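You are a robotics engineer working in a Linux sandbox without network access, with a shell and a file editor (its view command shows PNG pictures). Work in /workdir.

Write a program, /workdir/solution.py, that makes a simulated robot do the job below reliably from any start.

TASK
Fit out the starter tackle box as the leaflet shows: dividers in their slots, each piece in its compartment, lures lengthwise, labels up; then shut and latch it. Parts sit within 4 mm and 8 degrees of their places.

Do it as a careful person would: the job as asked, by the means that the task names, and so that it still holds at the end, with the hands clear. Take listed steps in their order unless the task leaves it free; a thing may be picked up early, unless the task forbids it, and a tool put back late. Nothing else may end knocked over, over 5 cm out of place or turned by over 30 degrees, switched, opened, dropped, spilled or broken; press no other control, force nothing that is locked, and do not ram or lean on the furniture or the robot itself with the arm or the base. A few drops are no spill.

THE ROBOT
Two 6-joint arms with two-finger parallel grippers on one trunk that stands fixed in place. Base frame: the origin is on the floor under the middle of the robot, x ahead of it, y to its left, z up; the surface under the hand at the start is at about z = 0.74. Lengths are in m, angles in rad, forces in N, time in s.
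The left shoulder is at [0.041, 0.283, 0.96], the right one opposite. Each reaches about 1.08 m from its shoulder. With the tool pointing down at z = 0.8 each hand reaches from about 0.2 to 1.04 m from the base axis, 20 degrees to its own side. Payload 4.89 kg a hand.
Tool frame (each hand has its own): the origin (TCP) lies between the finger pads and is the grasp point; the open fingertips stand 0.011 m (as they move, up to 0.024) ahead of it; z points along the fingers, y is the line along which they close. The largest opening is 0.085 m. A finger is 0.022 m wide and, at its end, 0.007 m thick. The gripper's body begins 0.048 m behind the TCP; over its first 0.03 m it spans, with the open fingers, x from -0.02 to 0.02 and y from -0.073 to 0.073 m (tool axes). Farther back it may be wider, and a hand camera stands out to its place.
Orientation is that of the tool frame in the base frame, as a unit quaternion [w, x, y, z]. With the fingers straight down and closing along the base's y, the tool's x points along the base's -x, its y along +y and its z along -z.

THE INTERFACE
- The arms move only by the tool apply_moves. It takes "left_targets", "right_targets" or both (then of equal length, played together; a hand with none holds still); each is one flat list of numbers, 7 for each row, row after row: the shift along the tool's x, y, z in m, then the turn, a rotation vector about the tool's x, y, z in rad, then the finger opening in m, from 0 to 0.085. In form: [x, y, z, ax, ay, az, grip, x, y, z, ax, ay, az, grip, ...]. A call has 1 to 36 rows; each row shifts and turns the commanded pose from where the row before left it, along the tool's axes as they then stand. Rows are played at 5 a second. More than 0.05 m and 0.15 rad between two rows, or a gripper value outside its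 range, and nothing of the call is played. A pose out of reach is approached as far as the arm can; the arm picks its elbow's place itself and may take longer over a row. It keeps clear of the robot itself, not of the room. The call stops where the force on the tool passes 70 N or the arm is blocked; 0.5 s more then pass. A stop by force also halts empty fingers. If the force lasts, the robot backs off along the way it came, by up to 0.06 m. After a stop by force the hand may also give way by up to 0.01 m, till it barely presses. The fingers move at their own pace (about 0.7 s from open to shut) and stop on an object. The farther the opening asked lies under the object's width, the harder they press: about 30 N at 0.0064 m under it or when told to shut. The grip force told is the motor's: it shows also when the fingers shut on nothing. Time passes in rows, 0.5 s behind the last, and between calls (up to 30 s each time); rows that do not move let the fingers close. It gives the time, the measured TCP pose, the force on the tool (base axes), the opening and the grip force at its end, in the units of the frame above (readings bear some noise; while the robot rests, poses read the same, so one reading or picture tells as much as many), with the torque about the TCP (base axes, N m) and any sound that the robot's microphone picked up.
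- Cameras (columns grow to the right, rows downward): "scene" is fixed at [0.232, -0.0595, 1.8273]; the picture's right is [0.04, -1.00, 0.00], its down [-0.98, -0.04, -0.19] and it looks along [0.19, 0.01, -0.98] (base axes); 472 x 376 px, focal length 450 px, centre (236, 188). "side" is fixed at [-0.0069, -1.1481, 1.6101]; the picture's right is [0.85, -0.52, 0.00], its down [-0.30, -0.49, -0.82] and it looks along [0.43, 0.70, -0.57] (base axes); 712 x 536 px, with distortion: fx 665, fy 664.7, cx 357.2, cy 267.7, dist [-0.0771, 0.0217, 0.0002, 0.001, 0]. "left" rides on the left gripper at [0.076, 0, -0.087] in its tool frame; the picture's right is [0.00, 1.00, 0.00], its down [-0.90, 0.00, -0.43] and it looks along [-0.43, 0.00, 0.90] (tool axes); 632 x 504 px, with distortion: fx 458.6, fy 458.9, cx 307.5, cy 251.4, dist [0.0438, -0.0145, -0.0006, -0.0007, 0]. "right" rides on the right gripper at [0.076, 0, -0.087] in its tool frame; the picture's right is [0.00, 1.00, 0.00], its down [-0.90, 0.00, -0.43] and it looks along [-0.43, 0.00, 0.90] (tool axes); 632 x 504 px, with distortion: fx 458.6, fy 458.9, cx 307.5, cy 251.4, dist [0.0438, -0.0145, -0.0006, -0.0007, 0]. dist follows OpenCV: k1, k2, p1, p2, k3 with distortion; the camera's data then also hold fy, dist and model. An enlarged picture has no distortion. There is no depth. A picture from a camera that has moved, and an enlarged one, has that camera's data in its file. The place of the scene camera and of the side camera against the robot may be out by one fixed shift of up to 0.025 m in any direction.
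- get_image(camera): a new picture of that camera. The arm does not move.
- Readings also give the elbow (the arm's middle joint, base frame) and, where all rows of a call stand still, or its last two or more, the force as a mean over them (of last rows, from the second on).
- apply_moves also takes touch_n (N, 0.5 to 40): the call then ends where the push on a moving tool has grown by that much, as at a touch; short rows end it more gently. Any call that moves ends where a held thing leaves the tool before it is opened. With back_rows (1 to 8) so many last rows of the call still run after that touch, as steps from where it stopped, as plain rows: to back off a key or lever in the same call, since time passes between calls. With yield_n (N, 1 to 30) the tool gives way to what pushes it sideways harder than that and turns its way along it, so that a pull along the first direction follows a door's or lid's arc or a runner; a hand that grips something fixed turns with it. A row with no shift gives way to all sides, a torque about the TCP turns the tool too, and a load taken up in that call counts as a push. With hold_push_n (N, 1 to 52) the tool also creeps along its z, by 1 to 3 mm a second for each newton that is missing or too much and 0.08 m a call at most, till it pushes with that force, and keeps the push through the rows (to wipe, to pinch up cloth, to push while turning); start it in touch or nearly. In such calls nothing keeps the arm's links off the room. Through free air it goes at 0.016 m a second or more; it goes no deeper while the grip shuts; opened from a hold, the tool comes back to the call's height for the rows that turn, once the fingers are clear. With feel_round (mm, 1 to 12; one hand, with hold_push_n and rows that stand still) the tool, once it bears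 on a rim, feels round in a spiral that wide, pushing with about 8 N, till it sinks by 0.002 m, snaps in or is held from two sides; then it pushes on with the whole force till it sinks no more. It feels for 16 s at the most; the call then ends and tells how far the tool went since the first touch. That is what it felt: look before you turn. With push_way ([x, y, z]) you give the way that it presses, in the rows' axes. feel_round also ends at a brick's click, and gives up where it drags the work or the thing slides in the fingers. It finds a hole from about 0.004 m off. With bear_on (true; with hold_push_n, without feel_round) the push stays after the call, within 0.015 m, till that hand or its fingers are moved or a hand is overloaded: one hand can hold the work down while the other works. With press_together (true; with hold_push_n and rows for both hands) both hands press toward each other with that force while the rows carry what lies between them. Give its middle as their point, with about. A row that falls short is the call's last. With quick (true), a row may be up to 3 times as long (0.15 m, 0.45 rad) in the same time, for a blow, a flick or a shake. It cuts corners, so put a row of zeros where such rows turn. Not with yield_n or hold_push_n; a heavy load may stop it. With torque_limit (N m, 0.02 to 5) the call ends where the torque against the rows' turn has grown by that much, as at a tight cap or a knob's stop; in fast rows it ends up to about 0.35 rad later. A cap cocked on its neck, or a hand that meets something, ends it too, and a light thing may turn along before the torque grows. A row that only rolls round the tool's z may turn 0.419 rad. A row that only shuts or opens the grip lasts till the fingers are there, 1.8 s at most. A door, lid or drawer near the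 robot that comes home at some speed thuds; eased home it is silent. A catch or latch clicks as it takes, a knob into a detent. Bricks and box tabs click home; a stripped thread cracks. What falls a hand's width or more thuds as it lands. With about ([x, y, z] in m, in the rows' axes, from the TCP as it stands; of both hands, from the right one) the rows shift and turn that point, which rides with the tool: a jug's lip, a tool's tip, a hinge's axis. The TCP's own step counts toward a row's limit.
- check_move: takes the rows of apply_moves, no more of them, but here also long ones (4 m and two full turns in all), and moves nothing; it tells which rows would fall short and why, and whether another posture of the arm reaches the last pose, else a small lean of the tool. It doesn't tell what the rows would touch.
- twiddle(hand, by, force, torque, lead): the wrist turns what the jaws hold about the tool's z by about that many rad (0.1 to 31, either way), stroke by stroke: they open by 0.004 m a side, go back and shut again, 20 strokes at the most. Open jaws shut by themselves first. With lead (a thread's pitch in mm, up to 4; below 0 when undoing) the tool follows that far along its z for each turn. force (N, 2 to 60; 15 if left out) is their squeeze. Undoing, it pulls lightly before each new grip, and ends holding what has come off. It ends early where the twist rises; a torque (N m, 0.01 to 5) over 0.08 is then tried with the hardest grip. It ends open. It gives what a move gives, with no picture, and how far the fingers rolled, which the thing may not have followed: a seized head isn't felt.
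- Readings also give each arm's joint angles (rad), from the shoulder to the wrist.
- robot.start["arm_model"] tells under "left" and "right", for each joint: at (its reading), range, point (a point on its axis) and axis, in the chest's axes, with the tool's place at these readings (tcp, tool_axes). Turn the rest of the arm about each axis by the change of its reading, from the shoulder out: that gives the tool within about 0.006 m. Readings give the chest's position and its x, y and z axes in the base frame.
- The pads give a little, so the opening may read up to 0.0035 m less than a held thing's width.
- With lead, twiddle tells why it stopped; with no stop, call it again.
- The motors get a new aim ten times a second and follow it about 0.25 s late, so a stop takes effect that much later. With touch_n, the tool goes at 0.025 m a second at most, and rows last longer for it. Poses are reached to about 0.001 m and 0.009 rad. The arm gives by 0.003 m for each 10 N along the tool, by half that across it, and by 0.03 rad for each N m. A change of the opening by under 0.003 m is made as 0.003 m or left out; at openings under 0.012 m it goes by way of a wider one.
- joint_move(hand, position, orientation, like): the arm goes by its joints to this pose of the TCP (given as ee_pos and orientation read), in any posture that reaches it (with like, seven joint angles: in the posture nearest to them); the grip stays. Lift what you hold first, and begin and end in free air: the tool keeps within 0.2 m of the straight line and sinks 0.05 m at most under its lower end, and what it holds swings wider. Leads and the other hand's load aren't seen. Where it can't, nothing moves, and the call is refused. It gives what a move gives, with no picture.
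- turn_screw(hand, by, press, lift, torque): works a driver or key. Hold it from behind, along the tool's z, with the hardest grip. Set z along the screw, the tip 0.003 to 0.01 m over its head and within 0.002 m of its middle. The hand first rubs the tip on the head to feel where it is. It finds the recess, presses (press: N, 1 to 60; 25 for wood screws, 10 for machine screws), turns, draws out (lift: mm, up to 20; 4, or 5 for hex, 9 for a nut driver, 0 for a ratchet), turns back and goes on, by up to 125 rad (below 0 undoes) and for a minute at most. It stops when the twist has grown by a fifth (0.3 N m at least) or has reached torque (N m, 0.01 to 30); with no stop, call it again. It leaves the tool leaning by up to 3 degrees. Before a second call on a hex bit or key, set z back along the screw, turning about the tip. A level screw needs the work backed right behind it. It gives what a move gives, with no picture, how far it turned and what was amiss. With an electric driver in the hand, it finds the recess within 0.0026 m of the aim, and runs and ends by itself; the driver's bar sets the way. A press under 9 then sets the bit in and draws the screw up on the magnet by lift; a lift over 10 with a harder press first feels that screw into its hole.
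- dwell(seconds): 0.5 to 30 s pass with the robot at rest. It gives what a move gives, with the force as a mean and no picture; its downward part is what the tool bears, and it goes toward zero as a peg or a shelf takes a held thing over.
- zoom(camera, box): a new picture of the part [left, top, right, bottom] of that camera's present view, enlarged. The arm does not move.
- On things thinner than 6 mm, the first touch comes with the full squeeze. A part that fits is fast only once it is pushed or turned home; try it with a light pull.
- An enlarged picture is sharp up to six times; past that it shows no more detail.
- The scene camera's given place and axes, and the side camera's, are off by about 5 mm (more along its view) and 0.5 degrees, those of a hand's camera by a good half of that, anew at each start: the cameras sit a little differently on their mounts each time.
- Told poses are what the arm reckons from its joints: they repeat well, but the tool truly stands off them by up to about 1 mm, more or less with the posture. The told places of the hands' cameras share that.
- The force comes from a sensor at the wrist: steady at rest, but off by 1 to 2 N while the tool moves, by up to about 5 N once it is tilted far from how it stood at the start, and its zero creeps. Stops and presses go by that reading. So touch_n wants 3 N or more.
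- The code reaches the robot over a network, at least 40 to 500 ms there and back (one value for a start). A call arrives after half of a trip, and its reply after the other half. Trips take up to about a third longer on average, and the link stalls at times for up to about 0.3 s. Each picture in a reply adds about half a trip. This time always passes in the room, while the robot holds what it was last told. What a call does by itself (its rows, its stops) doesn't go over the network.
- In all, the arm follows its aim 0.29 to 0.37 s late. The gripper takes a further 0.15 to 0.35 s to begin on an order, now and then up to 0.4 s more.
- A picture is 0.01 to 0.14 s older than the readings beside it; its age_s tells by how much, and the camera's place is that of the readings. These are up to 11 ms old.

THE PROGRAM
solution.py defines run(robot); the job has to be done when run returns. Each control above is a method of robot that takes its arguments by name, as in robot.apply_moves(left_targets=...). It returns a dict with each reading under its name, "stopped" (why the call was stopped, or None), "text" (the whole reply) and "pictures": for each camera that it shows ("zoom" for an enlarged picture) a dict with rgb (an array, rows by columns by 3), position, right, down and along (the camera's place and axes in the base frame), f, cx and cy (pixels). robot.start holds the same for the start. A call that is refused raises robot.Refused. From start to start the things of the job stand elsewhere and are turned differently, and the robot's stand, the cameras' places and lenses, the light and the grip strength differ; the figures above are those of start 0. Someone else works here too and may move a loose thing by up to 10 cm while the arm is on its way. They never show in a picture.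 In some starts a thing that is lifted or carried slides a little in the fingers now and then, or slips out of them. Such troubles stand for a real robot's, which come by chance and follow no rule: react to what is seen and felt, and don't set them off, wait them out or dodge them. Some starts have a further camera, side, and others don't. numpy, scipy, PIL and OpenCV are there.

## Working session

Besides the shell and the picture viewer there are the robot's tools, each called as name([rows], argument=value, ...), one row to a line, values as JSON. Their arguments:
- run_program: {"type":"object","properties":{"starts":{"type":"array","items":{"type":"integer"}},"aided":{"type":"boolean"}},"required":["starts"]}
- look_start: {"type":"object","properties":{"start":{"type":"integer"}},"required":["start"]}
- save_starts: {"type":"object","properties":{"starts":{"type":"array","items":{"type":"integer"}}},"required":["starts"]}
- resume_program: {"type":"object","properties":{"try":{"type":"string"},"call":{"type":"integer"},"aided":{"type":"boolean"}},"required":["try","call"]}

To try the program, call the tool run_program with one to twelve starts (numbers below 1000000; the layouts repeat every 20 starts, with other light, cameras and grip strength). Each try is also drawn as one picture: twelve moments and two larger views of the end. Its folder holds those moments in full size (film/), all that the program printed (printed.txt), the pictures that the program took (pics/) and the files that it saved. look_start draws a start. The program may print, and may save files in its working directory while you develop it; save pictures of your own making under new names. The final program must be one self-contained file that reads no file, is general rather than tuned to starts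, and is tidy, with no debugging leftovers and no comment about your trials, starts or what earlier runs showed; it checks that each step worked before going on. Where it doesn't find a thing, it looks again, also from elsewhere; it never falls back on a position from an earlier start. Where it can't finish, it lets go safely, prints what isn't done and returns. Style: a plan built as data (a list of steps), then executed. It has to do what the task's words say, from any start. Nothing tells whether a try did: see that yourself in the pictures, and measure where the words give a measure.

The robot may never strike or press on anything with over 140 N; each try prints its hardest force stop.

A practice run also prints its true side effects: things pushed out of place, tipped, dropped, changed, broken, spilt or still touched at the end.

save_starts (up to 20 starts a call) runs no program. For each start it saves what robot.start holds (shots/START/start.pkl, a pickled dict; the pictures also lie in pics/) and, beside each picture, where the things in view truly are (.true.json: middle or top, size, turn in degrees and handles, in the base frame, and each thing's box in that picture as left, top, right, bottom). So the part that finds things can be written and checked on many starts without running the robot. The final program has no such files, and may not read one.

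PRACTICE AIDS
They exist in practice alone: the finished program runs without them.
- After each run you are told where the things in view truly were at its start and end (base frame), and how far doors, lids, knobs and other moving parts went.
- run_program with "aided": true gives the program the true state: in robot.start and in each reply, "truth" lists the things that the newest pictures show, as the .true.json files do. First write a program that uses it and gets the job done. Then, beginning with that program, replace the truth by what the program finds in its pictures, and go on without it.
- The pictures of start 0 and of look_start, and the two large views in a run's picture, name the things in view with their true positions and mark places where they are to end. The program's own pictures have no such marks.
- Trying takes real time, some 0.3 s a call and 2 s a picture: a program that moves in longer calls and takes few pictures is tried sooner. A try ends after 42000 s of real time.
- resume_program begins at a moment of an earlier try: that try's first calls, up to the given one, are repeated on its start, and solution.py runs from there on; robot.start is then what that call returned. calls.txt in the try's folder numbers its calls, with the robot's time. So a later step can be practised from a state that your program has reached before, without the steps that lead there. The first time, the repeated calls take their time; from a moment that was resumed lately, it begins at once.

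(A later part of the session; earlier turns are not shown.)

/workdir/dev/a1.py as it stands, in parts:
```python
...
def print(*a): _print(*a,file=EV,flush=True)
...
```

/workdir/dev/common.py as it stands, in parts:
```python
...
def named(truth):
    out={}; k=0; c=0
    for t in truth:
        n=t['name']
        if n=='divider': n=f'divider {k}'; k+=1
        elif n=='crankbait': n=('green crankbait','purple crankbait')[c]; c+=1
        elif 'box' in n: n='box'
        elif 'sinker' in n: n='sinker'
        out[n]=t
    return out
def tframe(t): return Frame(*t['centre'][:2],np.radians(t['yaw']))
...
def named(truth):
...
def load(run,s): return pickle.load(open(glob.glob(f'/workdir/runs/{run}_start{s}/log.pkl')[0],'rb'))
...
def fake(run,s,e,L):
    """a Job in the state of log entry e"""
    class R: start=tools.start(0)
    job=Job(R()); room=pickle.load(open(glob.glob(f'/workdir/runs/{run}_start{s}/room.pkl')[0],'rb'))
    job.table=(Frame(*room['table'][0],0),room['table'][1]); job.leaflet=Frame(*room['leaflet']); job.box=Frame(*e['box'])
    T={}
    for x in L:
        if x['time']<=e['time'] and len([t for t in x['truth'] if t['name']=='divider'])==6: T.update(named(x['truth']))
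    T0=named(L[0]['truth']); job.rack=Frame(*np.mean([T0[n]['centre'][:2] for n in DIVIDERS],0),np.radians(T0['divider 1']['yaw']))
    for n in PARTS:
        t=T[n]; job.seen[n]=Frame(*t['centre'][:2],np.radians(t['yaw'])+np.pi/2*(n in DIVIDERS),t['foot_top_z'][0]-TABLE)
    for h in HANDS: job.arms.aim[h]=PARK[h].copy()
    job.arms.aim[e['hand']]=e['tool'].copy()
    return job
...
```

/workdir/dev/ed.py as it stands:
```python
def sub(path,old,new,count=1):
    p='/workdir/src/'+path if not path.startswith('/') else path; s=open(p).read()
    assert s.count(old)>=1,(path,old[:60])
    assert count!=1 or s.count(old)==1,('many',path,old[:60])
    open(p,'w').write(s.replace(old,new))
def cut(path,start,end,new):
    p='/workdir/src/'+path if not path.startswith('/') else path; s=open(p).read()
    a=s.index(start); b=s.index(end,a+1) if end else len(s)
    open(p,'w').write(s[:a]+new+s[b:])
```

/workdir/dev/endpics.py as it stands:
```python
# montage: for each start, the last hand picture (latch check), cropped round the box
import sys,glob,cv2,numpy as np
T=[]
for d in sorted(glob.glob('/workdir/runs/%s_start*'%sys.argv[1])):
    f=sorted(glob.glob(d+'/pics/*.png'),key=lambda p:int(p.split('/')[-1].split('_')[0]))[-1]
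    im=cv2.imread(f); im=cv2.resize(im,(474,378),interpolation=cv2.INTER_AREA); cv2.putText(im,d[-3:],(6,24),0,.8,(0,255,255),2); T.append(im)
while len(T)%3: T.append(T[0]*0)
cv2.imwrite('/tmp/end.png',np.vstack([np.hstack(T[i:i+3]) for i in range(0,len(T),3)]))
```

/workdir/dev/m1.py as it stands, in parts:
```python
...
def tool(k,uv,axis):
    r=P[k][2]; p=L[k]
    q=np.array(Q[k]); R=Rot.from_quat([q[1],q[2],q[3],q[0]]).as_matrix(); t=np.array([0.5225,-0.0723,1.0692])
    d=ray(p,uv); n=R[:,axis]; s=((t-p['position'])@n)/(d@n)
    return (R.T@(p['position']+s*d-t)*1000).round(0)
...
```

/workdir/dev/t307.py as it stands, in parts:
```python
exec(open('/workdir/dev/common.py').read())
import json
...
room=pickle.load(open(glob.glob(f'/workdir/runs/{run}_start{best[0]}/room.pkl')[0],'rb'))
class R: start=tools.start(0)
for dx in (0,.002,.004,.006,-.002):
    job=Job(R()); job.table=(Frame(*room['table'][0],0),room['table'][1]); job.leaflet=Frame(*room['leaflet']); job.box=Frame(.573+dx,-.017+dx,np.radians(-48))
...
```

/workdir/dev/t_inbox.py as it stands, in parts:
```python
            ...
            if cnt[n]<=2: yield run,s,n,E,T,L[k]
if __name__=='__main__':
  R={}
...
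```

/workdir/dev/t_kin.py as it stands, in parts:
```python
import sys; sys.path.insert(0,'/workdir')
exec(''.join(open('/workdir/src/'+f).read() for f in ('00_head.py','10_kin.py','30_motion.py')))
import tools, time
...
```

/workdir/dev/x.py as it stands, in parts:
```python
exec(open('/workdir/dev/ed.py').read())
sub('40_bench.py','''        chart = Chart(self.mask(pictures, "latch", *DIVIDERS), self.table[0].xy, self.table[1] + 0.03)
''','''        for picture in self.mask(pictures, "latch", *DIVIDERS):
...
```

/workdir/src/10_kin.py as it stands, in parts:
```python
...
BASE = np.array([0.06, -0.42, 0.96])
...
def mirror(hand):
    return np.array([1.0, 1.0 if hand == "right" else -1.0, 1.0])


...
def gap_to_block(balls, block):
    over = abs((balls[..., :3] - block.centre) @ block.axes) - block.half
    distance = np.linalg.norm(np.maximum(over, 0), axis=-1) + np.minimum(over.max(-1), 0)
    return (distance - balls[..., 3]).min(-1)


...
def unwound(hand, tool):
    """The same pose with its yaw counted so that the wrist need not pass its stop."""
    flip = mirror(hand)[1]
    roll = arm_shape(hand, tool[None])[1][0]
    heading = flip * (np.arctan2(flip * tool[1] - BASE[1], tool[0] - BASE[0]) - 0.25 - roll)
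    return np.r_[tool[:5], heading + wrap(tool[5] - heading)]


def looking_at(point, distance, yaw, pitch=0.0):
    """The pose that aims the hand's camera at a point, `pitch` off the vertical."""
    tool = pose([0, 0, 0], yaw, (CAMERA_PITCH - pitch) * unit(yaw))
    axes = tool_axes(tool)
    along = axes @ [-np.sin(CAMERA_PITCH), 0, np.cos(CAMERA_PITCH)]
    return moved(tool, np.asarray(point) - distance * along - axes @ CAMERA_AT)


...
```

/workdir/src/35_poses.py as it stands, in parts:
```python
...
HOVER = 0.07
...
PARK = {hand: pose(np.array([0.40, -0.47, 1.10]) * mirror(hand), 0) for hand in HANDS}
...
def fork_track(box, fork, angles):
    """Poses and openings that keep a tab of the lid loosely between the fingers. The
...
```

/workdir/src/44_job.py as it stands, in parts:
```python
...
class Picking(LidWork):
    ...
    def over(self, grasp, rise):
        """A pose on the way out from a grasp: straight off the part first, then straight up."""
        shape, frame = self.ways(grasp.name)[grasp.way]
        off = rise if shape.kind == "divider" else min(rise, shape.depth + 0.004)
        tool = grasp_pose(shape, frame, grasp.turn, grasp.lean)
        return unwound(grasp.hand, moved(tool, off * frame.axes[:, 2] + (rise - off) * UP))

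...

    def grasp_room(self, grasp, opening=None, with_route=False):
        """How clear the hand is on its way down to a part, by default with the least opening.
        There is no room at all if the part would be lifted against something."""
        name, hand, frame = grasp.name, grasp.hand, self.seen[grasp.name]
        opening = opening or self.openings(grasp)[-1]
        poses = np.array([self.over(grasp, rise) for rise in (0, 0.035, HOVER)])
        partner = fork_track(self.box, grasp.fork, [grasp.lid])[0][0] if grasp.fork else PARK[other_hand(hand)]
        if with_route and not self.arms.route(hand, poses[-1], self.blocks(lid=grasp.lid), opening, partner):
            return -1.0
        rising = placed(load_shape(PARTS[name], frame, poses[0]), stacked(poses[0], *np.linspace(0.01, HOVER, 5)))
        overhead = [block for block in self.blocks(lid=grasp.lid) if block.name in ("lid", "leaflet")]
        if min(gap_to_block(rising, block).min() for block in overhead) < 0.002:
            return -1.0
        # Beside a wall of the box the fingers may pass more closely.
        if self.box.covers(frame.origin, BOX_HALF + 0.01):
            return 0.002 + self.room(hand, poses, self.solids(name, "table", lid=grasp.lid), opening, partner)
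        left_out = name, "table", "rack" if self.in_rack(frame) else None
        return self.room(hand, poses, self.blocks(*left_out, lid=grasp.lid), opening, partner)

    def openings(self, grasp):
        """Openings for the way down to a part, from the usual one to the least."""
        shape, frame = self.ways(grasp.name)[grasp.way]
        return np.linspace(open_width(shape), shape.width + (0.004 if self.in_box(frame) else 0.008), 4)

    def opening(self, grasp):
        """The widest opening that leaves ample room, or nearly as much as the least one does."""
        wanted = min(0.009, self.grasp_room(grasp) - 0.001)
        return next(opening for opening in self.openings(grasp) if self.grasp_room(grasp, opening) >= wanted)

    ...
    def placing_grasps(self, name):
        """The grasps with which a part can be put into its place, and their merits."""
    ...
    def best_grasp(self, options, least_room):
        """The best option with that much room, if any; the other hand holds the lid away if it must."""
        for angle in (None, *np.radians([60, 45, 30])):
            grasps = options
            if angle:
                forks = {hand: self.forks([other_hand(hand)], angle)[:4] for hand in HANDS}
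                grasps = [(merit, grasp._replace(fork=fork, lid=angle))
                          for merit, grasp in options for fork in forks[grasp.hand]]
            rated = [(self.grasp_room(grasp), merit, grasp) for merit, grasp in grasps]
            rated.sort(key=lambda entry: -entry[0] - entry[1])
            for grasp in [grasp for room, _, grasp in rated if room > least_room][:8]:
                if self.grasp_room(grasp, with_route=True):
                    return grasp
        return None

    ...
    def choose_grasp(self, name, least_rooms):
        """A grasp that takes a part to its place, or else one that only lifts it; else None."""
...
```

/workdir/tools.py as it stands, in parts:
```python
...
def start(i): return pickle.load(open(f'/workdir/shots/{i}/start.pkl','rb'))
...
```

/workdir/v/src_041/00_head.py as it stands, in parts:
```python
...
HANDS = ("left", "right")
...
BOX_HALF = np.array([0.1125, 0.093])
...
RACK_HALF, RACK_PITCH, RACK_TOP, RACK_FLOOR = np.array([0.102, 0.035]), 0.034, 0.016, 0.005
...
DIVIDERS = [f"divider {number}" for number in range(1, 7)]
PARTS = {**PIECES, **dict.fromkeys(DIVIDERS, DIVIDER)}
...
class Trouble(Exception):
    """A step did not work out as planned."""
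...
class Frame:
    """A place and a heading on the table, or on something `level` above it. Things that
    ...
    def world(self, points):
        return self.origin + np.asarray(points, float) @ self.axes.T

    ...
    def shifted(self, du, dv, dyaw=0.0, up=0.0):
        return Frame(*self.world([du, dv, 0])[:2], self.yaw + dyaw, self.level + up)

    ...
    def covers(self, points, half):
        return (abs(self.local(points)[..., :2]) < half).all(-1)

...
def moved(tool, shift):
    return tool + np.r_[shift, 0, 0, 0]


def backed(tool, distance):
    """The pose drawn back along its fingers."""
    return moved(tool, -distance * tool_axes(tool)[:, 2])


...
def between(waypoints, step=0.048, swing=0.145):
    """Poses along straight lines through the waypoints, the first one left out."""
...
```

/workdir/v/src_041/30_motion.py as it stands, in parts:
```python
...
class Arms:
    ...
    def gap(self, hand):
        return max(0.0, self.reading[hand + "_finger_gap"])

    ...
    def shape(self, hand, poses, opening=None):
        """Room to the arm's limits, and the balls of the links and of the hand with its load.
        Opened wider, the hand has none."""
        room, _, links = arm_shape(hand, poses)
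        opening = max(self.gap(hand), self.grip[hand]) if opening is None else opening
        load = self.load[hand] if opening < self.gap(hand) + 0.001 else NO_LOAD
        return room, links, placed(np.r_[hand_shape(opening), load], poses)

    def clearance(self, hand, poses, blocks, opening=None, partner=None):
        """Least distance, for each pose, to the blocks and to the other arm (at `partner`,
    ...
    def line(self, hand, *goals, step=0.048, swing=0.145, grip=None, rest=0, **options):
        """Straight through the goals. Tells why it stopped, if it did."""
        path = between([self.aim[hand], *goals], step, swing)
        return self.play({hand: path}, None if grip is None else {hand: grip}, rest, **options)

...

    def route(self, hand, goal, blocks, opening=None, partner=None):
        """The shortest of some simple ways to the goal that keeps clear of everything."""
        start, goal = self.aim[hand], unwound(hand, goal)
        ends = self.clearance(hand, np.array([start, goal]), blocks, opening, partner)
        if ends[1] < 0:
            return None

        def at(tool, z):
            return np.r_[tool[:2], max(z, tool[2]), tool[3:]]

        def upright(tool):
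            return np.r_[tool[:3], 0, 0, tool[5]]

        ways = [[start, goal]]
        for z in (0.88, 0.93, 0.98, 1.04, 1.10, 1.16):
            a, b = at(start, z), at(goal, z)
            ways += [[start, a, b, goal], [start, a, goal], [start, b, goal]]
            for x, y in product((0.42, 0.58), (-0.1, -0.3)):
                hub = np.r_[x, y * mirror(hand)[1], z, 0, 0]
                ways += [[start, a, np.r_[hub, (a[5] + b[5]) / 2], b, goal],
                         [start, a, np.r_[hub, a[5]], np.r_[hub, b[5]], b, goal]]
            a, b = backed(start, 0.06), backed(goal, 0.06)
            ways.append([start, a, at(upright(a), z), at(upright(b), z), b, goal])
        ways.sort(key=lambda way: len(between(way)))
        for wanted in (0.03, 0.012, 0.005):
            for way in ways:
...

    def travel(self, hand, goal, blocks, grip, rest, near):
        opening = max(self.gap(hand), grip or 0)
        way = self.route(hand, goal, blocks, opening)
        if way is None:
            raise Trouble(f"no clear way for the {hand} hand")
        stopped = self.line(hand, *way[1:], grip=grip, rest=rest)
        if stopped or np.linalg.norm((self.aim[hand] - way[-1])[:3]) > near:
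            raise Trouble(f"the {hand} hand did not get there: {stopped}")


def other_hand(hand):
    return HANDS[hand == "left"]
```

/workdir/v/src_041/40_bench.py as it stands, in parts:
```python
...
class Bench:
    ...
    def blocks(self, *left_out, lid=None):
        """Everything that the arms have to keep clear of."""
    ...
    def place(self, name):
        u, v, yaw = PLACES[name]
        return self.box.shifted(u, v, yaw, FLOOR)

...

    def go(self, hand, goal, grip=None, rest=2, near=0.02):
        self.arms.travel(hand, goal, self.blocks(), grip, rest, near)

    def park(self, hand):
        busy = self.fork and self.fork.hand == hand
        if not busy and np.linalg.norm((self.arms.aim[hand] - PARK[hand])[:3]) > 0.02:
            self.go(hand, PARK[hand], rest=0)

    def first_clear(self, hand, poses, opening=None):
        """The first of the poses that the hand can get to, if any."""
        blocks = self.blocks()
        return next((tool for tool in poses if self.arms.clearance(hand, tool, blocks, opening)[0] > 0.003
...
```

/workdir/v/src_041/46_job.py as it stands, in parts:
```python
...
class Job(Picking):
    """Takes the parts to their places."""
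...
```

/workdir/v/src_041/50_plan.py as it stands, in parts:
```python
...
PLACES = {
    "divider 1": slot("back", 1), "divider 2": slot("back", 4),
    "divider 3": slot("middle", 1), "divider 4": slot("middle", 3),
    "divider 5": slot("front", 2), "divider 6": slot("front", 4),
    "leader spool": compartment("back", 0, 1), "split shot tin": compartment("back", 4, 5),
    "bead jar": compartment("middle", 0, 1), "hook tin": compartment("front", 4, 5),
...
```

```bash
cd /workdir && sed -n 1,100p src/10_kin.py; sed -n 1,20p src/35_poses.py; cat >> dev/t307.py <<'EOF'
job.box=Frame(.573+.004,-.017+.004,np.radians(-48)); B=job.blocks(); A=job.arms
print('start',A.aim['left'],'goal',goal,'park',PARK['left'])
for dz in (0,.02,.04,.06,.08,.1,.14,.2,.26):
    p=moved(goal,[0,0,dz]); room,links,tool=A.shape('left',p[None],.085); balls=np.concatenate([links,tool],1)
    print(dz,'room %.3f'%room[0],sorted((round(float(gap_to_block(balls,b)[0]),3),b.name) for b in B)[:2],'clr %.3f'%A.clearance('left',p,B,.085)[0])
EOF
OMP_NUM_THREADS=1 python3 dev/t307.py 036 | tail -10
```

```text
# ---------------------------------------------------------------- reach and clearance

Block = namedtuple("Block", "name centre axes half")

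BASE = np.array([0.06, -0.42, 0.96])
UPPER_ARM, FOREARM, WRIST_SIDE, WRIST_AHEAD, TOOL_LENGTH = 0.425, 0.392, 0.134, 0.100, 0.242
CAMERA_AT = np.array([0.076, 0.0, -0.087])
CAMERA_PITCH = np.arctan2(0.43, 0.90)
ROLL_LIMIT = 2.95


def mirror(hand):
    return np.array([1.0, 1.0 if hand == "right" else -1.0, 1.0])


def arm_shape(hand, poses):
    """For tool poses: the room left to the arm's limits (rad), the wrist's roll,
    and balls (x, y, z, radius) that cover the links."""
    flip = mirror(hand)
    axes = tool_axes(poses) * flip[:, None]
    x, z = axes[..., 0], axes[..., 2]
    wrist = poses[:, :3] * flip - TOOL_LENGTH * z - BASE
    span = np.maximum(np.hypot(wrist[:, 0], wrist[:, 1]), WRIST_SIDE)
    pan = np.arctan2(wrist[:, 1], wrist[:, 0]) - np.arcsin(WRIST_SIDE / span)
    out = np.c_[unit(pan), np.zeros(len(pan))]
    side = np.cross([0, 0, 1], out)
    ahead = np.cross(z, side)
    square = np.linalg.norm(ahead, axis=1)
    ahead /= square[:, None] + 1e-9
    knuckle = wrist - WRIST_AHEAD * ahead
    far, high = (knuckle * out).sum(1), knuckle[:, 2]
    bend = np.arccos(np.clip((far ** 2 + high ** 2 - UPPER_ARM ** 2 - FOREARM ** 2)
                             / (2 * UPPER_ARM * FOREARM), -1, 1))
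    lift = np.arctan2(far, high) - np.arctan2(FOREARM * np.sin(bend),
                                              UPPER_ARM + FOREARM * np.cos(bend))
    elbow = UPPER_ARM * (np.sin(lift)[:, None] * out + np.cos(lift)[:, None] * [0, 0, 1])
    roll = np.arctan2((np.cross(-ahead, x) * z).sum(1), (-ahead * x).sum(1))
    room = np.min([bend - 0.30, 2.75 - bend, ROLL_LIMIT - abs(roll), square - 0.35,
                   (span - 0.22) * 5], axis=0)
    links = [(0.138 * side, elbow + 0.138 * side, 0.070, 7),
             (elbow, knuckle - 0.127 * side, 0.058, 9),
             (knuckle - 0.127 * side, knuckle + 0.010 * side, 0.053, 4),
             (knuckle - 0.010 * ahead, wrist, 0.053, 4)]
    balls = [np.c_[(BASE + a + (b - a) * t) * flip, np.full(len(a), radius)]
             for a, b, radius, count in links for t in np.linspace(0, 1, count)]
    return room, roll, np.stack(balls, 1)


def hand_shape(opening):
    """Balls (x, y, z, radius) in the tool frame that cover the gripper and its camera."""
    half, tip = opening / 2, finger_tip(opening)
    balls = [(0, 0, -0.085, 0.038), (0.079, 0, -0.097, 0.030), (0.052, 0, -0.115, 0.022),
             (-0.044, 0, -0.096, 0.030)]
    balls += [(0, 0, z, 0.043) for z in (-0.125, -0.160, -0.195)]
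    balls += [(0, 0, z, 0.052) for z in (-0.230, -0.265)]
    for s in (-1, 1):
        knuckle = np.array([0, s * (half + 0.019), tip - 0.052, 0.013])
        crank = np.array([0, s * 0.056, -0.064 - 0.28 * opening, 0.016])
        balls += [knuckle + (crank - knuckle) * t for t in (0, 0.35, 0.7, 1)]
        balls += [(x, s * (half + 0.004), tip - z, 0.0045)
                  for x in (-0.007, 0.007) for z in (0.0045, 0.013, 0.021, 0.031)]
        balls += [(0, s * (half + 0.007), tip - z, 0.007) for z in (0.011, 0.021, 0.031)]
    return np.array(balls)


def placed(balls, poses):
    centres = poses[:, None, :3] + np.einsum("nij,kj->nki", tool_axes(poses), balls[:, :3])
    return np.dstack([centres, np.broadcast_to(balls[:, 3], centres.shape[:2])])


def gap_to_block(balls, block):
    over = abs((balls[..., :3] - block.centre) @ block.axes) - block.half
    distance = np.linalg.norm(np.maximum(over, 0), axis=-1) + np.minimum(over.max(-1), 0)
    return (distance - balls[..., 3]).min(-1)


def gap_to_blocks(points, blocks):
    balls = np.concatenate([points, np.zeros_like(points[..., :1])], -1)
    return np.min([gap_to_block(balls, block) for block in blocks], axis=0)


def gap_between(balls, others):
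    distance = np.linalg.norm(balls[..., None, :3] - others[..., None, :, :3], axis=-1)
    return (distance - balls[..., None, 3] - others[..., None, :, 3]).min((-1, -2))


def unwound(hand, tool):
    """The same pose with its yaw counted so that the wrist need not pass its stop."""
    flip = mirror(hand)[1]
    roll = arm_shape(hand, tool[None])[1][0]
    heading = flip * (np.arctan2(flip * tool[1] - BASE[1], tool[0] - BASE[0]) - 0.25 - roll)
    return np.r_[tool[:5], heading + wrap(tool[5] - heading)]


def looking_at(point, distance, yaw, pitch=0.0):
    """The pose that aims the hand's camera at a point, `pitch` off the vertical."""
    tool = pose([0, 0, 0], yaw, (CAMERA_PITCH - pitch) * unit(yaw))
    axes = tool_axes(tool)
    along = axes @ [-np.sin(CAMERA_PITCH), 0, np.cos(CAMERA_PITCH)]
    return moved(tool, np.asarray(point) - distance * along - axes @ CAMERA_AT)
# ---------------------------------------------------------------- where the hands go

Fork = namedtuple("Fork", "hand side flip low high")
Grasp = namedtuple("Grasp", "name hand turn lean way fork lid", defaults=[0, None, LID_OPEN])
Load = namedtuple("Load", "shape frame tool")

HOVER = 0.07
MEETING = np.array([0.52, 0.0, 1.06])
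LEANS = (0, 0.15, -0.15, 0.35, -0.35)
PARK = {hand: pose(np.array([0.40, -0.47, 1.10]) * mirror(hand), 0) for hand in HANDS}
# Views of the table: x, y for the left hand, y for the right hand, and lean.
SURVEY = ((0.44, 0.36, -0.40, 0.33), (0.60, 0.36, -0.40, 0.15),
          (0.62, 0.24, -0.30, -0.2), (0.60, 0.12, -0.17, 0.15), (0.44, 0.12, -0.17, 0.33))
SURVEY_HEIGHT = 1.20
# How far the wrist may lean toward the latch and toward the hinge while it guides the lid.
FORK_LEANS = ((-0.78, 0.3), (-0.78, 0.0), (-0.65, 0.0), (-0.65, -0.15), (-0.5, -0.15),
              (-0.4, -0.3), (-0.2, 0.0), (0.0, 0.0))


def tip_height(part, lean=0.0):
start [ 0.59 -0.12  0.91  0.04  0.04  2.31] goal [ 0.81  0.19  0.86 -0.02  0.35  0.07] park [ 0.4   0.47  1.1  -0.    0.    0.  ]
0 room 0.326 [(0.033, 'lid'), (0.078, 'divider 4')] clr 0.033
0.02 room 0.291 [(0.028, 'lid'), (0.095, 'divider 4')] clr 0.028
0.04 room 0.249 [(0.032, 'lid'), (0.113, 'divider 4')] clr 0.032
0.06 room 0.199 [(0.028, 'lid'), (0.125, 'shelf')] clr 0.028
0.08 room 0.138 [(0.031, 'lid'), (0.125, 'shelf')] clr 0.031
0.1 room 0.061 [(0.044, 'lid'), (0.125, 'shelf')] clr 0.044
0.14 room -0.300 [(0.075, 'lid'), (0.125, 'shelf')] clr -0.400
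0.2 room -0.300 [(0.125, 'shelf'), (0.13, 'lid')] clr -0.400
0.26 room -0.300 [(0.125, 'shelf'), (0.187, 'lid')] clr -0.400
```

```bash
cd /workdir && cat > dev/t_route.py <<'EOF'
# how often a chosen grasp has no route to it (hand wide open, from a viewing pose) or away from it
exec(open('/workdir/dev/common.py').read())
import os
class R: start=tools.start(0)
def cases():
    got={}
    for f in sorted(glob.glob('/workdir/runs/03[0-8]_start2*/log.pkl'),reverse=True):
        s=int(f.split('start')[1].split('/')[0])
        if s%20 in got: continue
        L=pickle.load(open(f,'rb')); T={}
        for e in L[:10]:
            if len([t for t in e['truth'] if t['name']=='divider'])==6 and len([t for t in e['truth'] if t['name']=='crankbait'])==2: T={**named(e['truth']),**T}
        if len(T)<16: continue
        got[s%20]=(T,pickle.load(open(f.replace('log','room'),'rb')))
    return got
if not os.path.exists('/tmp/cases.pkl'): pickle.dump(cases(),open('/tmp/cases.pkl','wb'))
C=pickle.load(open('/tmp/cases.pkl','rb'))
def make(k,rng):
    T,room=C[k]; job=Job(R()); job.table=(Frame(*room['table'][0],0),room['table'][1]); job.leaflet=Frame(*room['leaflet'])
    job.box=tframe(T['box']).shifted(*rng.uniform(-.012,.012,2),rng.uniform(-.03,.03))
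    job.rack=Frame(*np.mean([T[n]['centre'][:2] for n in DIVIDERS],0),np.radians(T['divider 1']['yaw']))
    for n in PARTS:
        t=T[n]; job.seen[n]=Frame(*t['centre'][:2],np.radians(t['yaw'])+np.pi/2*(n in DIVIDERS),RACK_FLOOR*(n in DIVIDERS))
    return job
if __name__=='__main__':
  part,seed=int(sys.argv[1]),int(sys.argv[2]); n=bad=0; t0=time.time()
  for k in sorted(C)[part::2]:
    rng=np.random.default_rng(k+100*seed); job=make(k,rng); A=job.arms
    for name in PLACES:
        A.aim={h:PARK[h].copy() for h in HANDS}; h='left' if job.seen[name].xy[1]>0 else 'right'; B=job.blocks()
        while True:
            v=unwound(h,looking_at(job.box.world([*rng.uniform(-.06,.06,2),.02]),.25,rng.uniform(-3,3),rng.choice([.1,.5])))
            if A.clearance(h,v,B,.085)[0]>.003: break
        A.aim[h]=v; t=time.time(); g=job.choose_grasp(name,(.004,.0005)); t=time.time()-t; n+=1
        if g is None: print(k,name,'no grasp %.0fs'%t)
        else:
            h=g.hand; A.aim[other_hand(h)]=PARK[other_hand(h)].copy()
            if g.fork: A.aim[h]=PARK[h].copy(); A.aim[other_hand(h)]=unwound(other_hand(h),fork_track(job.box,g.fork,[g.lid])[0][0])
            B=job.blocks(lid=g.lid); o=job.opening(g); goal=job.over(g,HOVER); r=[A.route(h,goal,B,w) is not None for w in (.085,o)]
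            A.aim[h]=goal; back=A.route(h,PARK[h],job.blocks(name,lid=g.lid),o) is not None
            if not (all(r) and back): bad+=1; print(k,name,g.hand,g.lean,bool(g.fork),'wide,narrow',r,'back',back)
        job.seen[name]=job.place(name)
  print(n,'cases',bad,'bad %.0fs'%(time.time()-t0))
EOF
export OMP_NUM_THREADS=1; python3 -c "
import sys; sys.argv=['x']; __name__='no'; exec(open('dev/t_route.py').read()); print(sorted(C))"; (python3 dev/t_route.py 0 0 > /tmp/r0.txt &  python3 dev/t_route.py 1 0 > /tmp/r1.txt; wait); cat /tmp/r0.txt /tmp/r1.txt
```

```text
[0, 1, 2, 3, 4, 5, 6, 7, 8, 9, 10, 11, 12, 13, 14, 15, 16, 17, 18, 19]
150 cases 0 bad 205s
5 divider 3 no grasp 11s
5 leader spool no grasp 36s
5 popper no grasp 16s
5 green crankbait no grasp 30s
5 purple crankbait no grasp 30s
5 bobber no grasp 56s
150 cases 0 bad 412s
```

```bash
cd /workdir && cat > /tmp/t5.py <<'EOF'
import sys; __name__='no'; exec(open('/workdir/dev/t_route.py').read())
rng=np.random.default_rng(5); job=make(5,rng); T,room=C[5]
print(room,T['box']['centre'],T['box']['yaw'],job.box.xy,job.box.yaw)
for f in sorted(glob.glob('/workdir/runs/03*_start2[024]5/room.pkl')): print(f,pickle.load(open(f,'rb')))
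for n in PLACES: print(n,sorted({(g.hand,g.lean) for m,g in job.placing_grasps(n)}))
EOF
OMP_NUM_THREADS=1 python3 /tmp/t5.py
```

```text
{'table': (array([ 0.73, -0.11]), array([0.34, 0.59])), 'leaflet': (np.float64(0.842), np.float64(-0.354), -0.06)} [0.643, -0.098, 0.76] -12.0 [ 0.65 -0.09] -0.20851997657679106
/workdir/runs/030_start225/room.pkl {'table': (array([ 0.73, -0.11]), array([0.34, 0.59])), 'leaflet': (np.float64(0.8500000000000001), np.float64(-0.362), 6.661338147750939e-16)}
/workdir/runs/033_start245/room.pkl {'table': (array([ 0.73, -0.11]), array([0.34, 0.59])), 'leaflet': (np.float64(0.8420000000000001), np.float64(-0.354), -0.05999999999999939)}
/workdir/runs/034_start245/room.pkl {'table': (array([ 0.73, -0.11]), array([0.34, 0.59])), 'leaflet': (np.float64(0.842), np.float64(-0.354), -0.06)}
/workdir/runs/035_start245/room.pkl {'table': (array([ 0.73, -0.11]), array([0.34, 0.59])), 'leaflet': (np.float64(0.842), np.float64(-0.354), -0.06)}
divider 1 [('left', -0.35), ('left', -0.15), ('left', 0), ('left', 0.15), ('left', 0.35), ('right', -0.35), ('right', -0.15), ('right', 0), ('right', 0.15), ('right', 0.35)]
divider 2 [('left', -0.35), ('left', -0.15), ('left', 0), ('left', 0.15), ('left', 0.35), ('right', -0.35), ('right', -0.15), ('right', 0), ('right', 0.15), ('right', 0.35)]
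divider 3 [('left', -0.35), ('left', -0.15), ('left', 0), ('left', 0.15), ('left', 0.35), ('right', -0.35), ('right', -0.15), ('right', 0), ('right', 0.15), ('right', 0.35)]
divider 4 [('left', -0.35), ('left', -0.15), ('left', 0), ('left', 0.15), ('left', 0.35), ('right', -0.35), ('right', -0.15), ('right', 0), ('right', 0.15), ('right', 0.35)]
divider 5 [('left', -0.35), ('left', -0.15), ('left', 0), ('left', 0.15), ('left', 0.35), ('right', -0.35), ('right', -0.15), ('right', 0), ('right', 0.15), ('right', 0.35)]
divider 6 [('left', -0.35), ('left', -0.15), ('left', 0), ('left', 0.15), ('left', 0.35), ('right', -0.35), ('right', -0.15), ('right', 0), ('right', 0.15), ('right', 0.35)]
leader spool [('left', -0.35), ('left', -0.15), ('left', 0), ('left', 0.15), ('left', 0.35), ('right', -0.35), ('right', -0.15), ('right', 0), ('right', 0.15), ('right', 0.35)]
split shot tin [('left', -0.35), ('left', -0.15), ('left', 0), ('left', 0.15), ('left', 0.35), ('right', -0.35), ('right', -0.15), ('right', 0), ('right', 0.15), ('right', 0.35)]
bead jar [('left', -0.35), ('left', -0.15), ('left', 0), ('left', 0.15), ('left', 0.35), ('right', -0.35), ('right', -0.15), ('right', 0), ('right', 0.15), ('right', 0.35)]
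hook tin [('left', -0.35), ('left', -0.15), ('left', 0), ('left', 0.15), ('left', 0.35), ('right', -0.35), ('right', -0.15), ('right', 0), ('right', 0.15), ('right', 0.35)]
popper [('left', -0.15), ('left', 0), ('left', 0.15), ('right', -0.15), ('right', 0), ('right', 0.15)]
green crankbait [('left', -0.15), ('left', 0), ('left', 0.15), ('right', -0.35), ('right', -0.15), ('right', 0), ('right', 0.15), ('right', 0.35)]
purple crankbait [('left', -0.35), ('left', -0.15), ('left', 0), ('left', 0.15), ('left', 0.35), ('right', -0.35), ('right', -0.15), ('right', 0), ('right', 0.15), ('right', 0.35)]
bobber [('left', -0.35), ('left', -0.15), ('left', 0), ('left', 0.15), ('left', 0.35), ('right', -0.35), ('right', -0.15), ('right', 0), ('right', 0.15), ('right', 0.35)]
sinker [('left', -0.35), ('left', -0.15), ('left', 0), ('left', 0.15), ('left', 0.35), ('right', -0.35), ('right', -0.15), ('right', 0), ('right', 0.15), ('right', 0.35)]
```

```bash
cd /workdir && cat > /tmp/t5.py <<'EOF'
import sys; __name__='no'; exec(open('/workdir/dev/t_route.py').read())
for k in C: 
    T=C[k][0]; b=tframe(T['box']); n=sum(bool(b.covers(np.array(T[n]['centre']),BOX_HALF)) for n in PARTS)
    if n: print(k,n,'parts already in box')
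EOF
OMP_NUM_THREADS=1 python3 /tmp/t5.py; sed -i 's#03\[0-8\]_start2#03[012368]_start2#' dev/t_route.py; rm /tmp/cases.pkl; echo redo; OMP_NUM_THREADS=1 python3 /tmp/t5.py; sed -n 194,217p src/00_head.py
```

```text
5 15 parts already in box
redo
def moved(tool, shift):
    return tool + np.r_[shift, 0, 0, 0]


def backed(tool, distance):
    """The pose drawn back along its fingers."""
    return moved(tool, -distance * tool_axes(tool)[:, 2])


def finger_tip(opening):
    """How far the fingertips stand ahead of the TCP."""
    return 0.0237 - 0.0127 * (opening / 0.085) ** 2.8


def between(waypoints, step=0.048, swing=0.145):
    """Poses along straight lines through the waypoints, the first one left out."""
    poses = []
    for a, b in zip(waypoints, waypoints[1:]):
        size = max(np.linalg.norm((b - a)[:3]) / step, np.linalg.norm((b - a)[3:]) / swing)
        count = int(np.ceil(size - 1e-6))
        poses += [a + (b - a) * k / count for k in range(1, count + 1)]
    return np.array(poses or [waypoints[-1]])
```

```bash
cd /workdir && grep -n "with_route\|\.travel(\|\.route(" src/*.py && cat > /tmp/e.py <<'EOF'
exec(open('/workdir/dev/ed.py').read())
sub('30_motion.py','''    def route(self, hand, goal, blocks, opening=None, partner=None):
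        """The shortest of some simple ways to the goal that keeps clear of everything."""
        start, goal = self.aim[hand], unwound(hand, goal)
''','''    def route(self, hand, goal, blocks, opening=None, partner=None, start=None):
        """The shortest of some simple ways to the goal that keeps clear of everything."""
        start, goal = self.aim[hand] if start is None else start, unwound(hand, goal)
''')
sub('30_motion.py','''            return np.r_[tool[:3], 0, 0, tool[5]]

        ways''','''            return np.r_[tool[:3], 0, 0, tool[5]]

        def drawn_in(tool, z):
            """The way up from a pose so far out that the hand cannot rise straight."""
            return [backed(tool, 0.06), at(moved(tool, 0.15 * (BASE * mirror(hand) - tool[:3])), z)]

        ways''')
sub('30_motion.py','''            ways += [[start, a, b, goal], [start, a, goal], [start, b, goal]]
''','''            ways += [[start, a, b, goal], [start, a, goal], [start, b, goal],
                     [start, *drawn_in(start, z), b, goal], [start, a, *drawn_in(goal, z)[::-1], goal]]
''')
cut('30_motion.py','    def travel(','\n\ndef other_hand','''    def travel(self, hand, way, grip, rest, near):
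        if way is None:
            raise Trouble(f"no clear way for the {hand} hand")
        stopped = self.line(hand, *way[1:], grip=grip, rest=rest)
        if stopped or np.linalg.norm((self.aim[hand] - way[-1])[:3]) > near:
            raise Trouble(f"the {hand} hand did not get there: {stopped}")
''')
sub('40_bench.py','''    def go(self, hand, goal, grip=None, rest=2, near=0.02):
        self.arms.travel(hand, goal, self.blocks(), grip, rest, near)
''','''    def go(self, hand, goal, grip=None, rest=2, near=0.02):
        """Takes a clear way to the goal; if there is none from here, it parks and sets the fingers first."""
        def way_to(tool):
            return self.arms.route(hand, tool, self.blocks(), max(self.arms.gap(hand), grip or 0))

        way = way_to(goal)
        if way is None:
            self.arms.travel(hand, way_to(PARK[hand]), grip, 4, near)
            way = way_to(goal)
        self.arms.travel(hand, way, grip, rest, near)
''')
sub('44_job.py','''    def grasp_room(self, grasp, opening=None, with_route=False):
''','''    def partner(self, grasp):
        """Where the other hand is during a grasp."""
        return fork_track(self.box, grasp.fork, [grasp.lid])[0][0] if grasp.fork else PARK[other_hand(grasp.hand)]

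    def gets_to(self, grasp):
        """Whether there is a way to a grasp from the hand's parking place."""
        return bool(self.arms.route(grasp.hand, self.over(grasp, HOVER), self.blocks(lid=grasp.lid),
                                    self.opening(grasp), self.partner(grasp), PARK[grasp.hand]))

    def grasp_room(self, grasp, opening=None):
''')
sub('44_job.py','''        opening = opening or self.openings(grasp)[-1]
''','''        opening, partner = opening or self.openings(grasp)[-1], self.partner(grasp)
''')
cut('44_job.py','        partner = fork_track(self.box, grasp.fork, [grasp.lid])[0][0] if grasp.fork else PARK[other_hand(hand)]\n        if with','        rising = ','')
sub('44_job.py','if self.grasp_room(grasp, with_route=True):','if self.gets_to(grasp):')
EOF
python3 /tmp/e.py && python3 dev/lint.py && sed -i '/^job.box=Frame(.573+.004/,$d; s/for dx in (0,.002,.004,.006,-.002)/for dx in (0,.004,.006,.008,.010,.014,.018)/' dev/t307.py && OMP_NUM_THREADS=1 python3 dev/t307.py 036 | cut -c1-230
```

```text
src/30_motion.py:140:        way = self.route(hand, goal, blocks, opening)
src/40_bench.py:54:        self.arms.travel(hand, goal, self.blocks(), grip, rest, near)
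src/40_bench.py:65:                     and self.arms.route(hand, tool, blocks, opening)), None)
src/44_job.py:30:    def grasp_room(self, grasp, opening=None, with_route=False):
src/44_job.py:37:        if with_route and not self.arms.route(hand, poses[-1], self.blocks(lid=grasp.lid), opening, partner):
src/44_job.py:88:                if self.grasp_room(grasp, with_route=True):
src/46_job.py:17:            if arms.route(hand, goals[turn_by], self.blocks()):
unused []
no attr set()
long [] lines 2560
[247]
0 Grasp(name='divider 4', hand='left', turn=0, lean=0.35, way=0, fork=None, lid=np.float64(2.3736477827122884))
 room 0.0127 opening 0.018 clear at hover: wide 0.0383 narrow 0.0401 routes [False, True, True]
 lookout None
0.004 Grasp(name='divider 4', hand='left', turn=0, lean=0.35, way=0, fork=None, lid=np.float64(2.3736477827122884))
 room 0.0073 opening 0.018 clear at hover: wide 0.0328 narrow 0.0361 routes [False, False, False]
 lookout None
0.006 Grasp(name='divider 4', hand='left', turn=0, lean=0.35, way=0, fork=None, lid=np.float64(2.3736477827122884))
 room 0.0047 opening 0.018 clear at hover: wide 0.0300 narrow 0.0332 routes [False, False, False]
 lookout None
0.008 Grasp(name='divider 4', hand='left', turn=0, lean=0, way=0, fork=Fork(hand='right', side=-1, flip=0, low=-0.65, high=-0.15), lid=np.float64(1.0471975511965976))
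 room 0.0200 opening 0.018 clear at hover: wide 0.0026 narrow 0.0026 routes [True, True, True]
 lookout [0.83 0.22 0.86 0.   0.   0.07]
0.01 Grasp(name='divider 4', hand='left', turn=0, lean=0, way=0, fork=Fork(hand='right', side=-1, flip=0, low=-0.65, high=-0.15), lid=np.float64(1.0471975511965976))
 room 0.0200 opening 0.018 clear at hover: wide 0.0021 narrow 0.0028 routes [False, True, True]
 lookout [0.83 0.22 0.86 0.   0.   0.07]
0.014 Grasp(name='divider 4', hand='left', turn=0, lean=0, way=0, fork=Fork(hand='right', side=-1, flip=0, low=-0.65, high=-0.15), lid=np.float64(1.0471975511965976))
 room 0.0200 opening 0.018 clear at hover: wide -0.0035 narrow 0.0004 routes [False, True, False]
 lookout [0.83 0.22 0.86 0.   0.   0.07]
0.018 Grasp(name='divider 4', hand='left', turn=0, lean=0, way=0, fork=Fork(hand='right', side=-1, flip=0, low=-0.65, high=-0.15), lid=np.float64(1.0471975511965976))
 room 0.0200 opening 0.018 clear at hover: wide -0.0091 narrow -0.0038 routes [False, False, False]
 lookout [0.83 0.22 0.86 0.   0.   0.07]
```

```bash
cd /workdir && cat > /tmp/t.py <<'EOF'
src=open('/workdir/dev/t307.py').read().replace('(0,.004,.006,.008,.010,.014,.018)','(.006,)'); exec(src)
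A=job.arms; print('from park',np.array(A.route('left',goal,B,o,None,PARK['left'])))
def at(tool,z): return np.r_[tool[:2],max(z,tool[2]),tool[3:]]
for z in (.98,1.04,1.1):
  for f in (.1,.15,.25):
    for b in (0,.06):
      way=[goal,backed(goal,b),at(moved(goal,f*(BASE*mirror('left')-goal[:3])),z)]; tr=between(way,.02,.1); print(z,f,b,(A.clearance('left',tr,B,o)*1e3).round().astype(int))
EOF
OMP_NUM_THREADS=1 python3 /tmp/t.py 036 | cut -c1-200
```

```text
[247]
0.006 Grasp(name='divider 4', hand='left', turn=0, lean=0.35, way=0, fork=None, lid=np.float64(2.3736477827122884))
 room 0.0047 opening 0.018 clear at hover: wide 0.0300 narrow 0.0332 routes [False, False, False]
 lookout None
from park [[ 0.4   0.47  1.1  -0.    0.    0.  ]
 [ 0.4   0.47  1.1  -0.    0.    0.  ]
 [ 0.81  0.19  0.93 -0.02  0.35  0.07]
 [ 0.81  0.19  0.86 -0.02  0.35  0.07]]
0.98 0.1 0 [32 30 29 25 17 19 27 38]
0.98 0.1 0.06 [  42   52 -133   49   40   33   31   33   38]
0.98 0.15 0 [30 26 23 20 10  4 11 20 32]
0.98 0.15 0.06 [  42   52 -133   50   39   30   24   22   23   26   32]
0.98 0.25 0 [ 27  22  16  10   7  -3 -10  -4   9  23  41  60]
0.98 0.25 0.06 [  42   52 -133   50   40   29   19   12    8    9   10   17   28   43   60]
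1.04 0.1 0 [33 34 34 26 26 35 48 63 78 95]
1.04 0.1 0.06 [  42   52 -133   52   46   45   48   54   62   72   83   95]
1.04 0.15 0 [31 30 29 22 16 22 33 46 60 76 92]
1.04 0.15 0.06 [  42   52 -133   51   43   39   40   44   51   59   69   80   92]
1.04 0.25 0 [ 29  25  21  19   9   0   6  14  27  41  55  71  88 105]
1.04 0.25 0.06 [  42   52 -133   50   40   33   29   29   32   37   44   53   64   76   90  105]
1.1 0.1 0 [ 34  36  37  30  31  41  53  69  84 101 108 106 103]
1.1 0.1 0.06 [  42   52 -133   53   50   52   60   69   81   94  108  106  105  103]
1.1 0.15 0 [ 33  33  33  25  23  30  41  55  69  85 101 113 111 109]
1.1 0.15 0.06 [  42   52 -133   52   47   47   52   60   70   81   94  108  112  110  109]
1.1 0.25 0 [ 30  28  25  20  11  13  22  33  46  61  77  92 108 119 117 115]
1.1 0.25 0.06 [  42   52 -133   51   43   39   39   43   50   58   67   78   90  103  116  117  116  115]
```

```bash
cd /workdir && cat > /tmp/e.py <<'EOF'
exec(open('/workdir/dev/ed.py').read())
cut('30_motion.py','        def drawn_in(','        ways = [[start','''        def drawn_in(tool):
            return moved(tool, 0.1 * (BASE * mirror(hand) - tool[:3]))

''')
sub('30_motion.py','[start, *drawn_in(start, z), b, goal], [start, a, *drawn_in(goal, z)[::-1], goal]]','[start, at(drawn_in(start), z), b, goal], [start, a, at(drawn_in(goal), z), goal]]')
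EOF
python3 /tmp/e.py && python3 dev/lint.py && export OMP_NUM_THREADS=1 && sed -i 's/(0,.004,.006,.008,.010,.014,.018)/(0,.002,.004,.006)/' dev/t307.py && python3 dev/t307.py 036 | grep routes; sed -i 's/rng.uniform(-.012,.012,2)/rng.uniform(-.016,.016,2)/' dev/t_route.py; (python3 dev/t_route.py 0 1 > /tmp/r0.txt &  python3 dev/t_route.py 1 1 > /tmp/r1.txt; wait); cat /tmp/r0.txt /tmp/r1.txt
```

```text
unused []
no attr set()
long [] lines 2559
 room 0.0127 opening 0.018 clear at hover: wide 0.0383 narrow 0.0401 routes [True, True, True]
 room 0.0100 opening 0.018 clear at hover: wide 0.0356 narrow 0.0382 routes [True, True, True]
 room 0.0073 opening 0.018 clear at hover: wide 0.0328 narrow 0.0361 routes [True, True, True]
 room 0.0047 opening 0.018 clear at hover: wide 0.0300 narrow 0.0332 routes [True, True, True]
150 cases 0 bad 127s
150 cases 0 bad 116s
```

```bash
cd /workdir && cat src/*.py > solution.py && cp -r src v/src_043 && python3 dev/endpics.py 042
```

```text
(no output)
```

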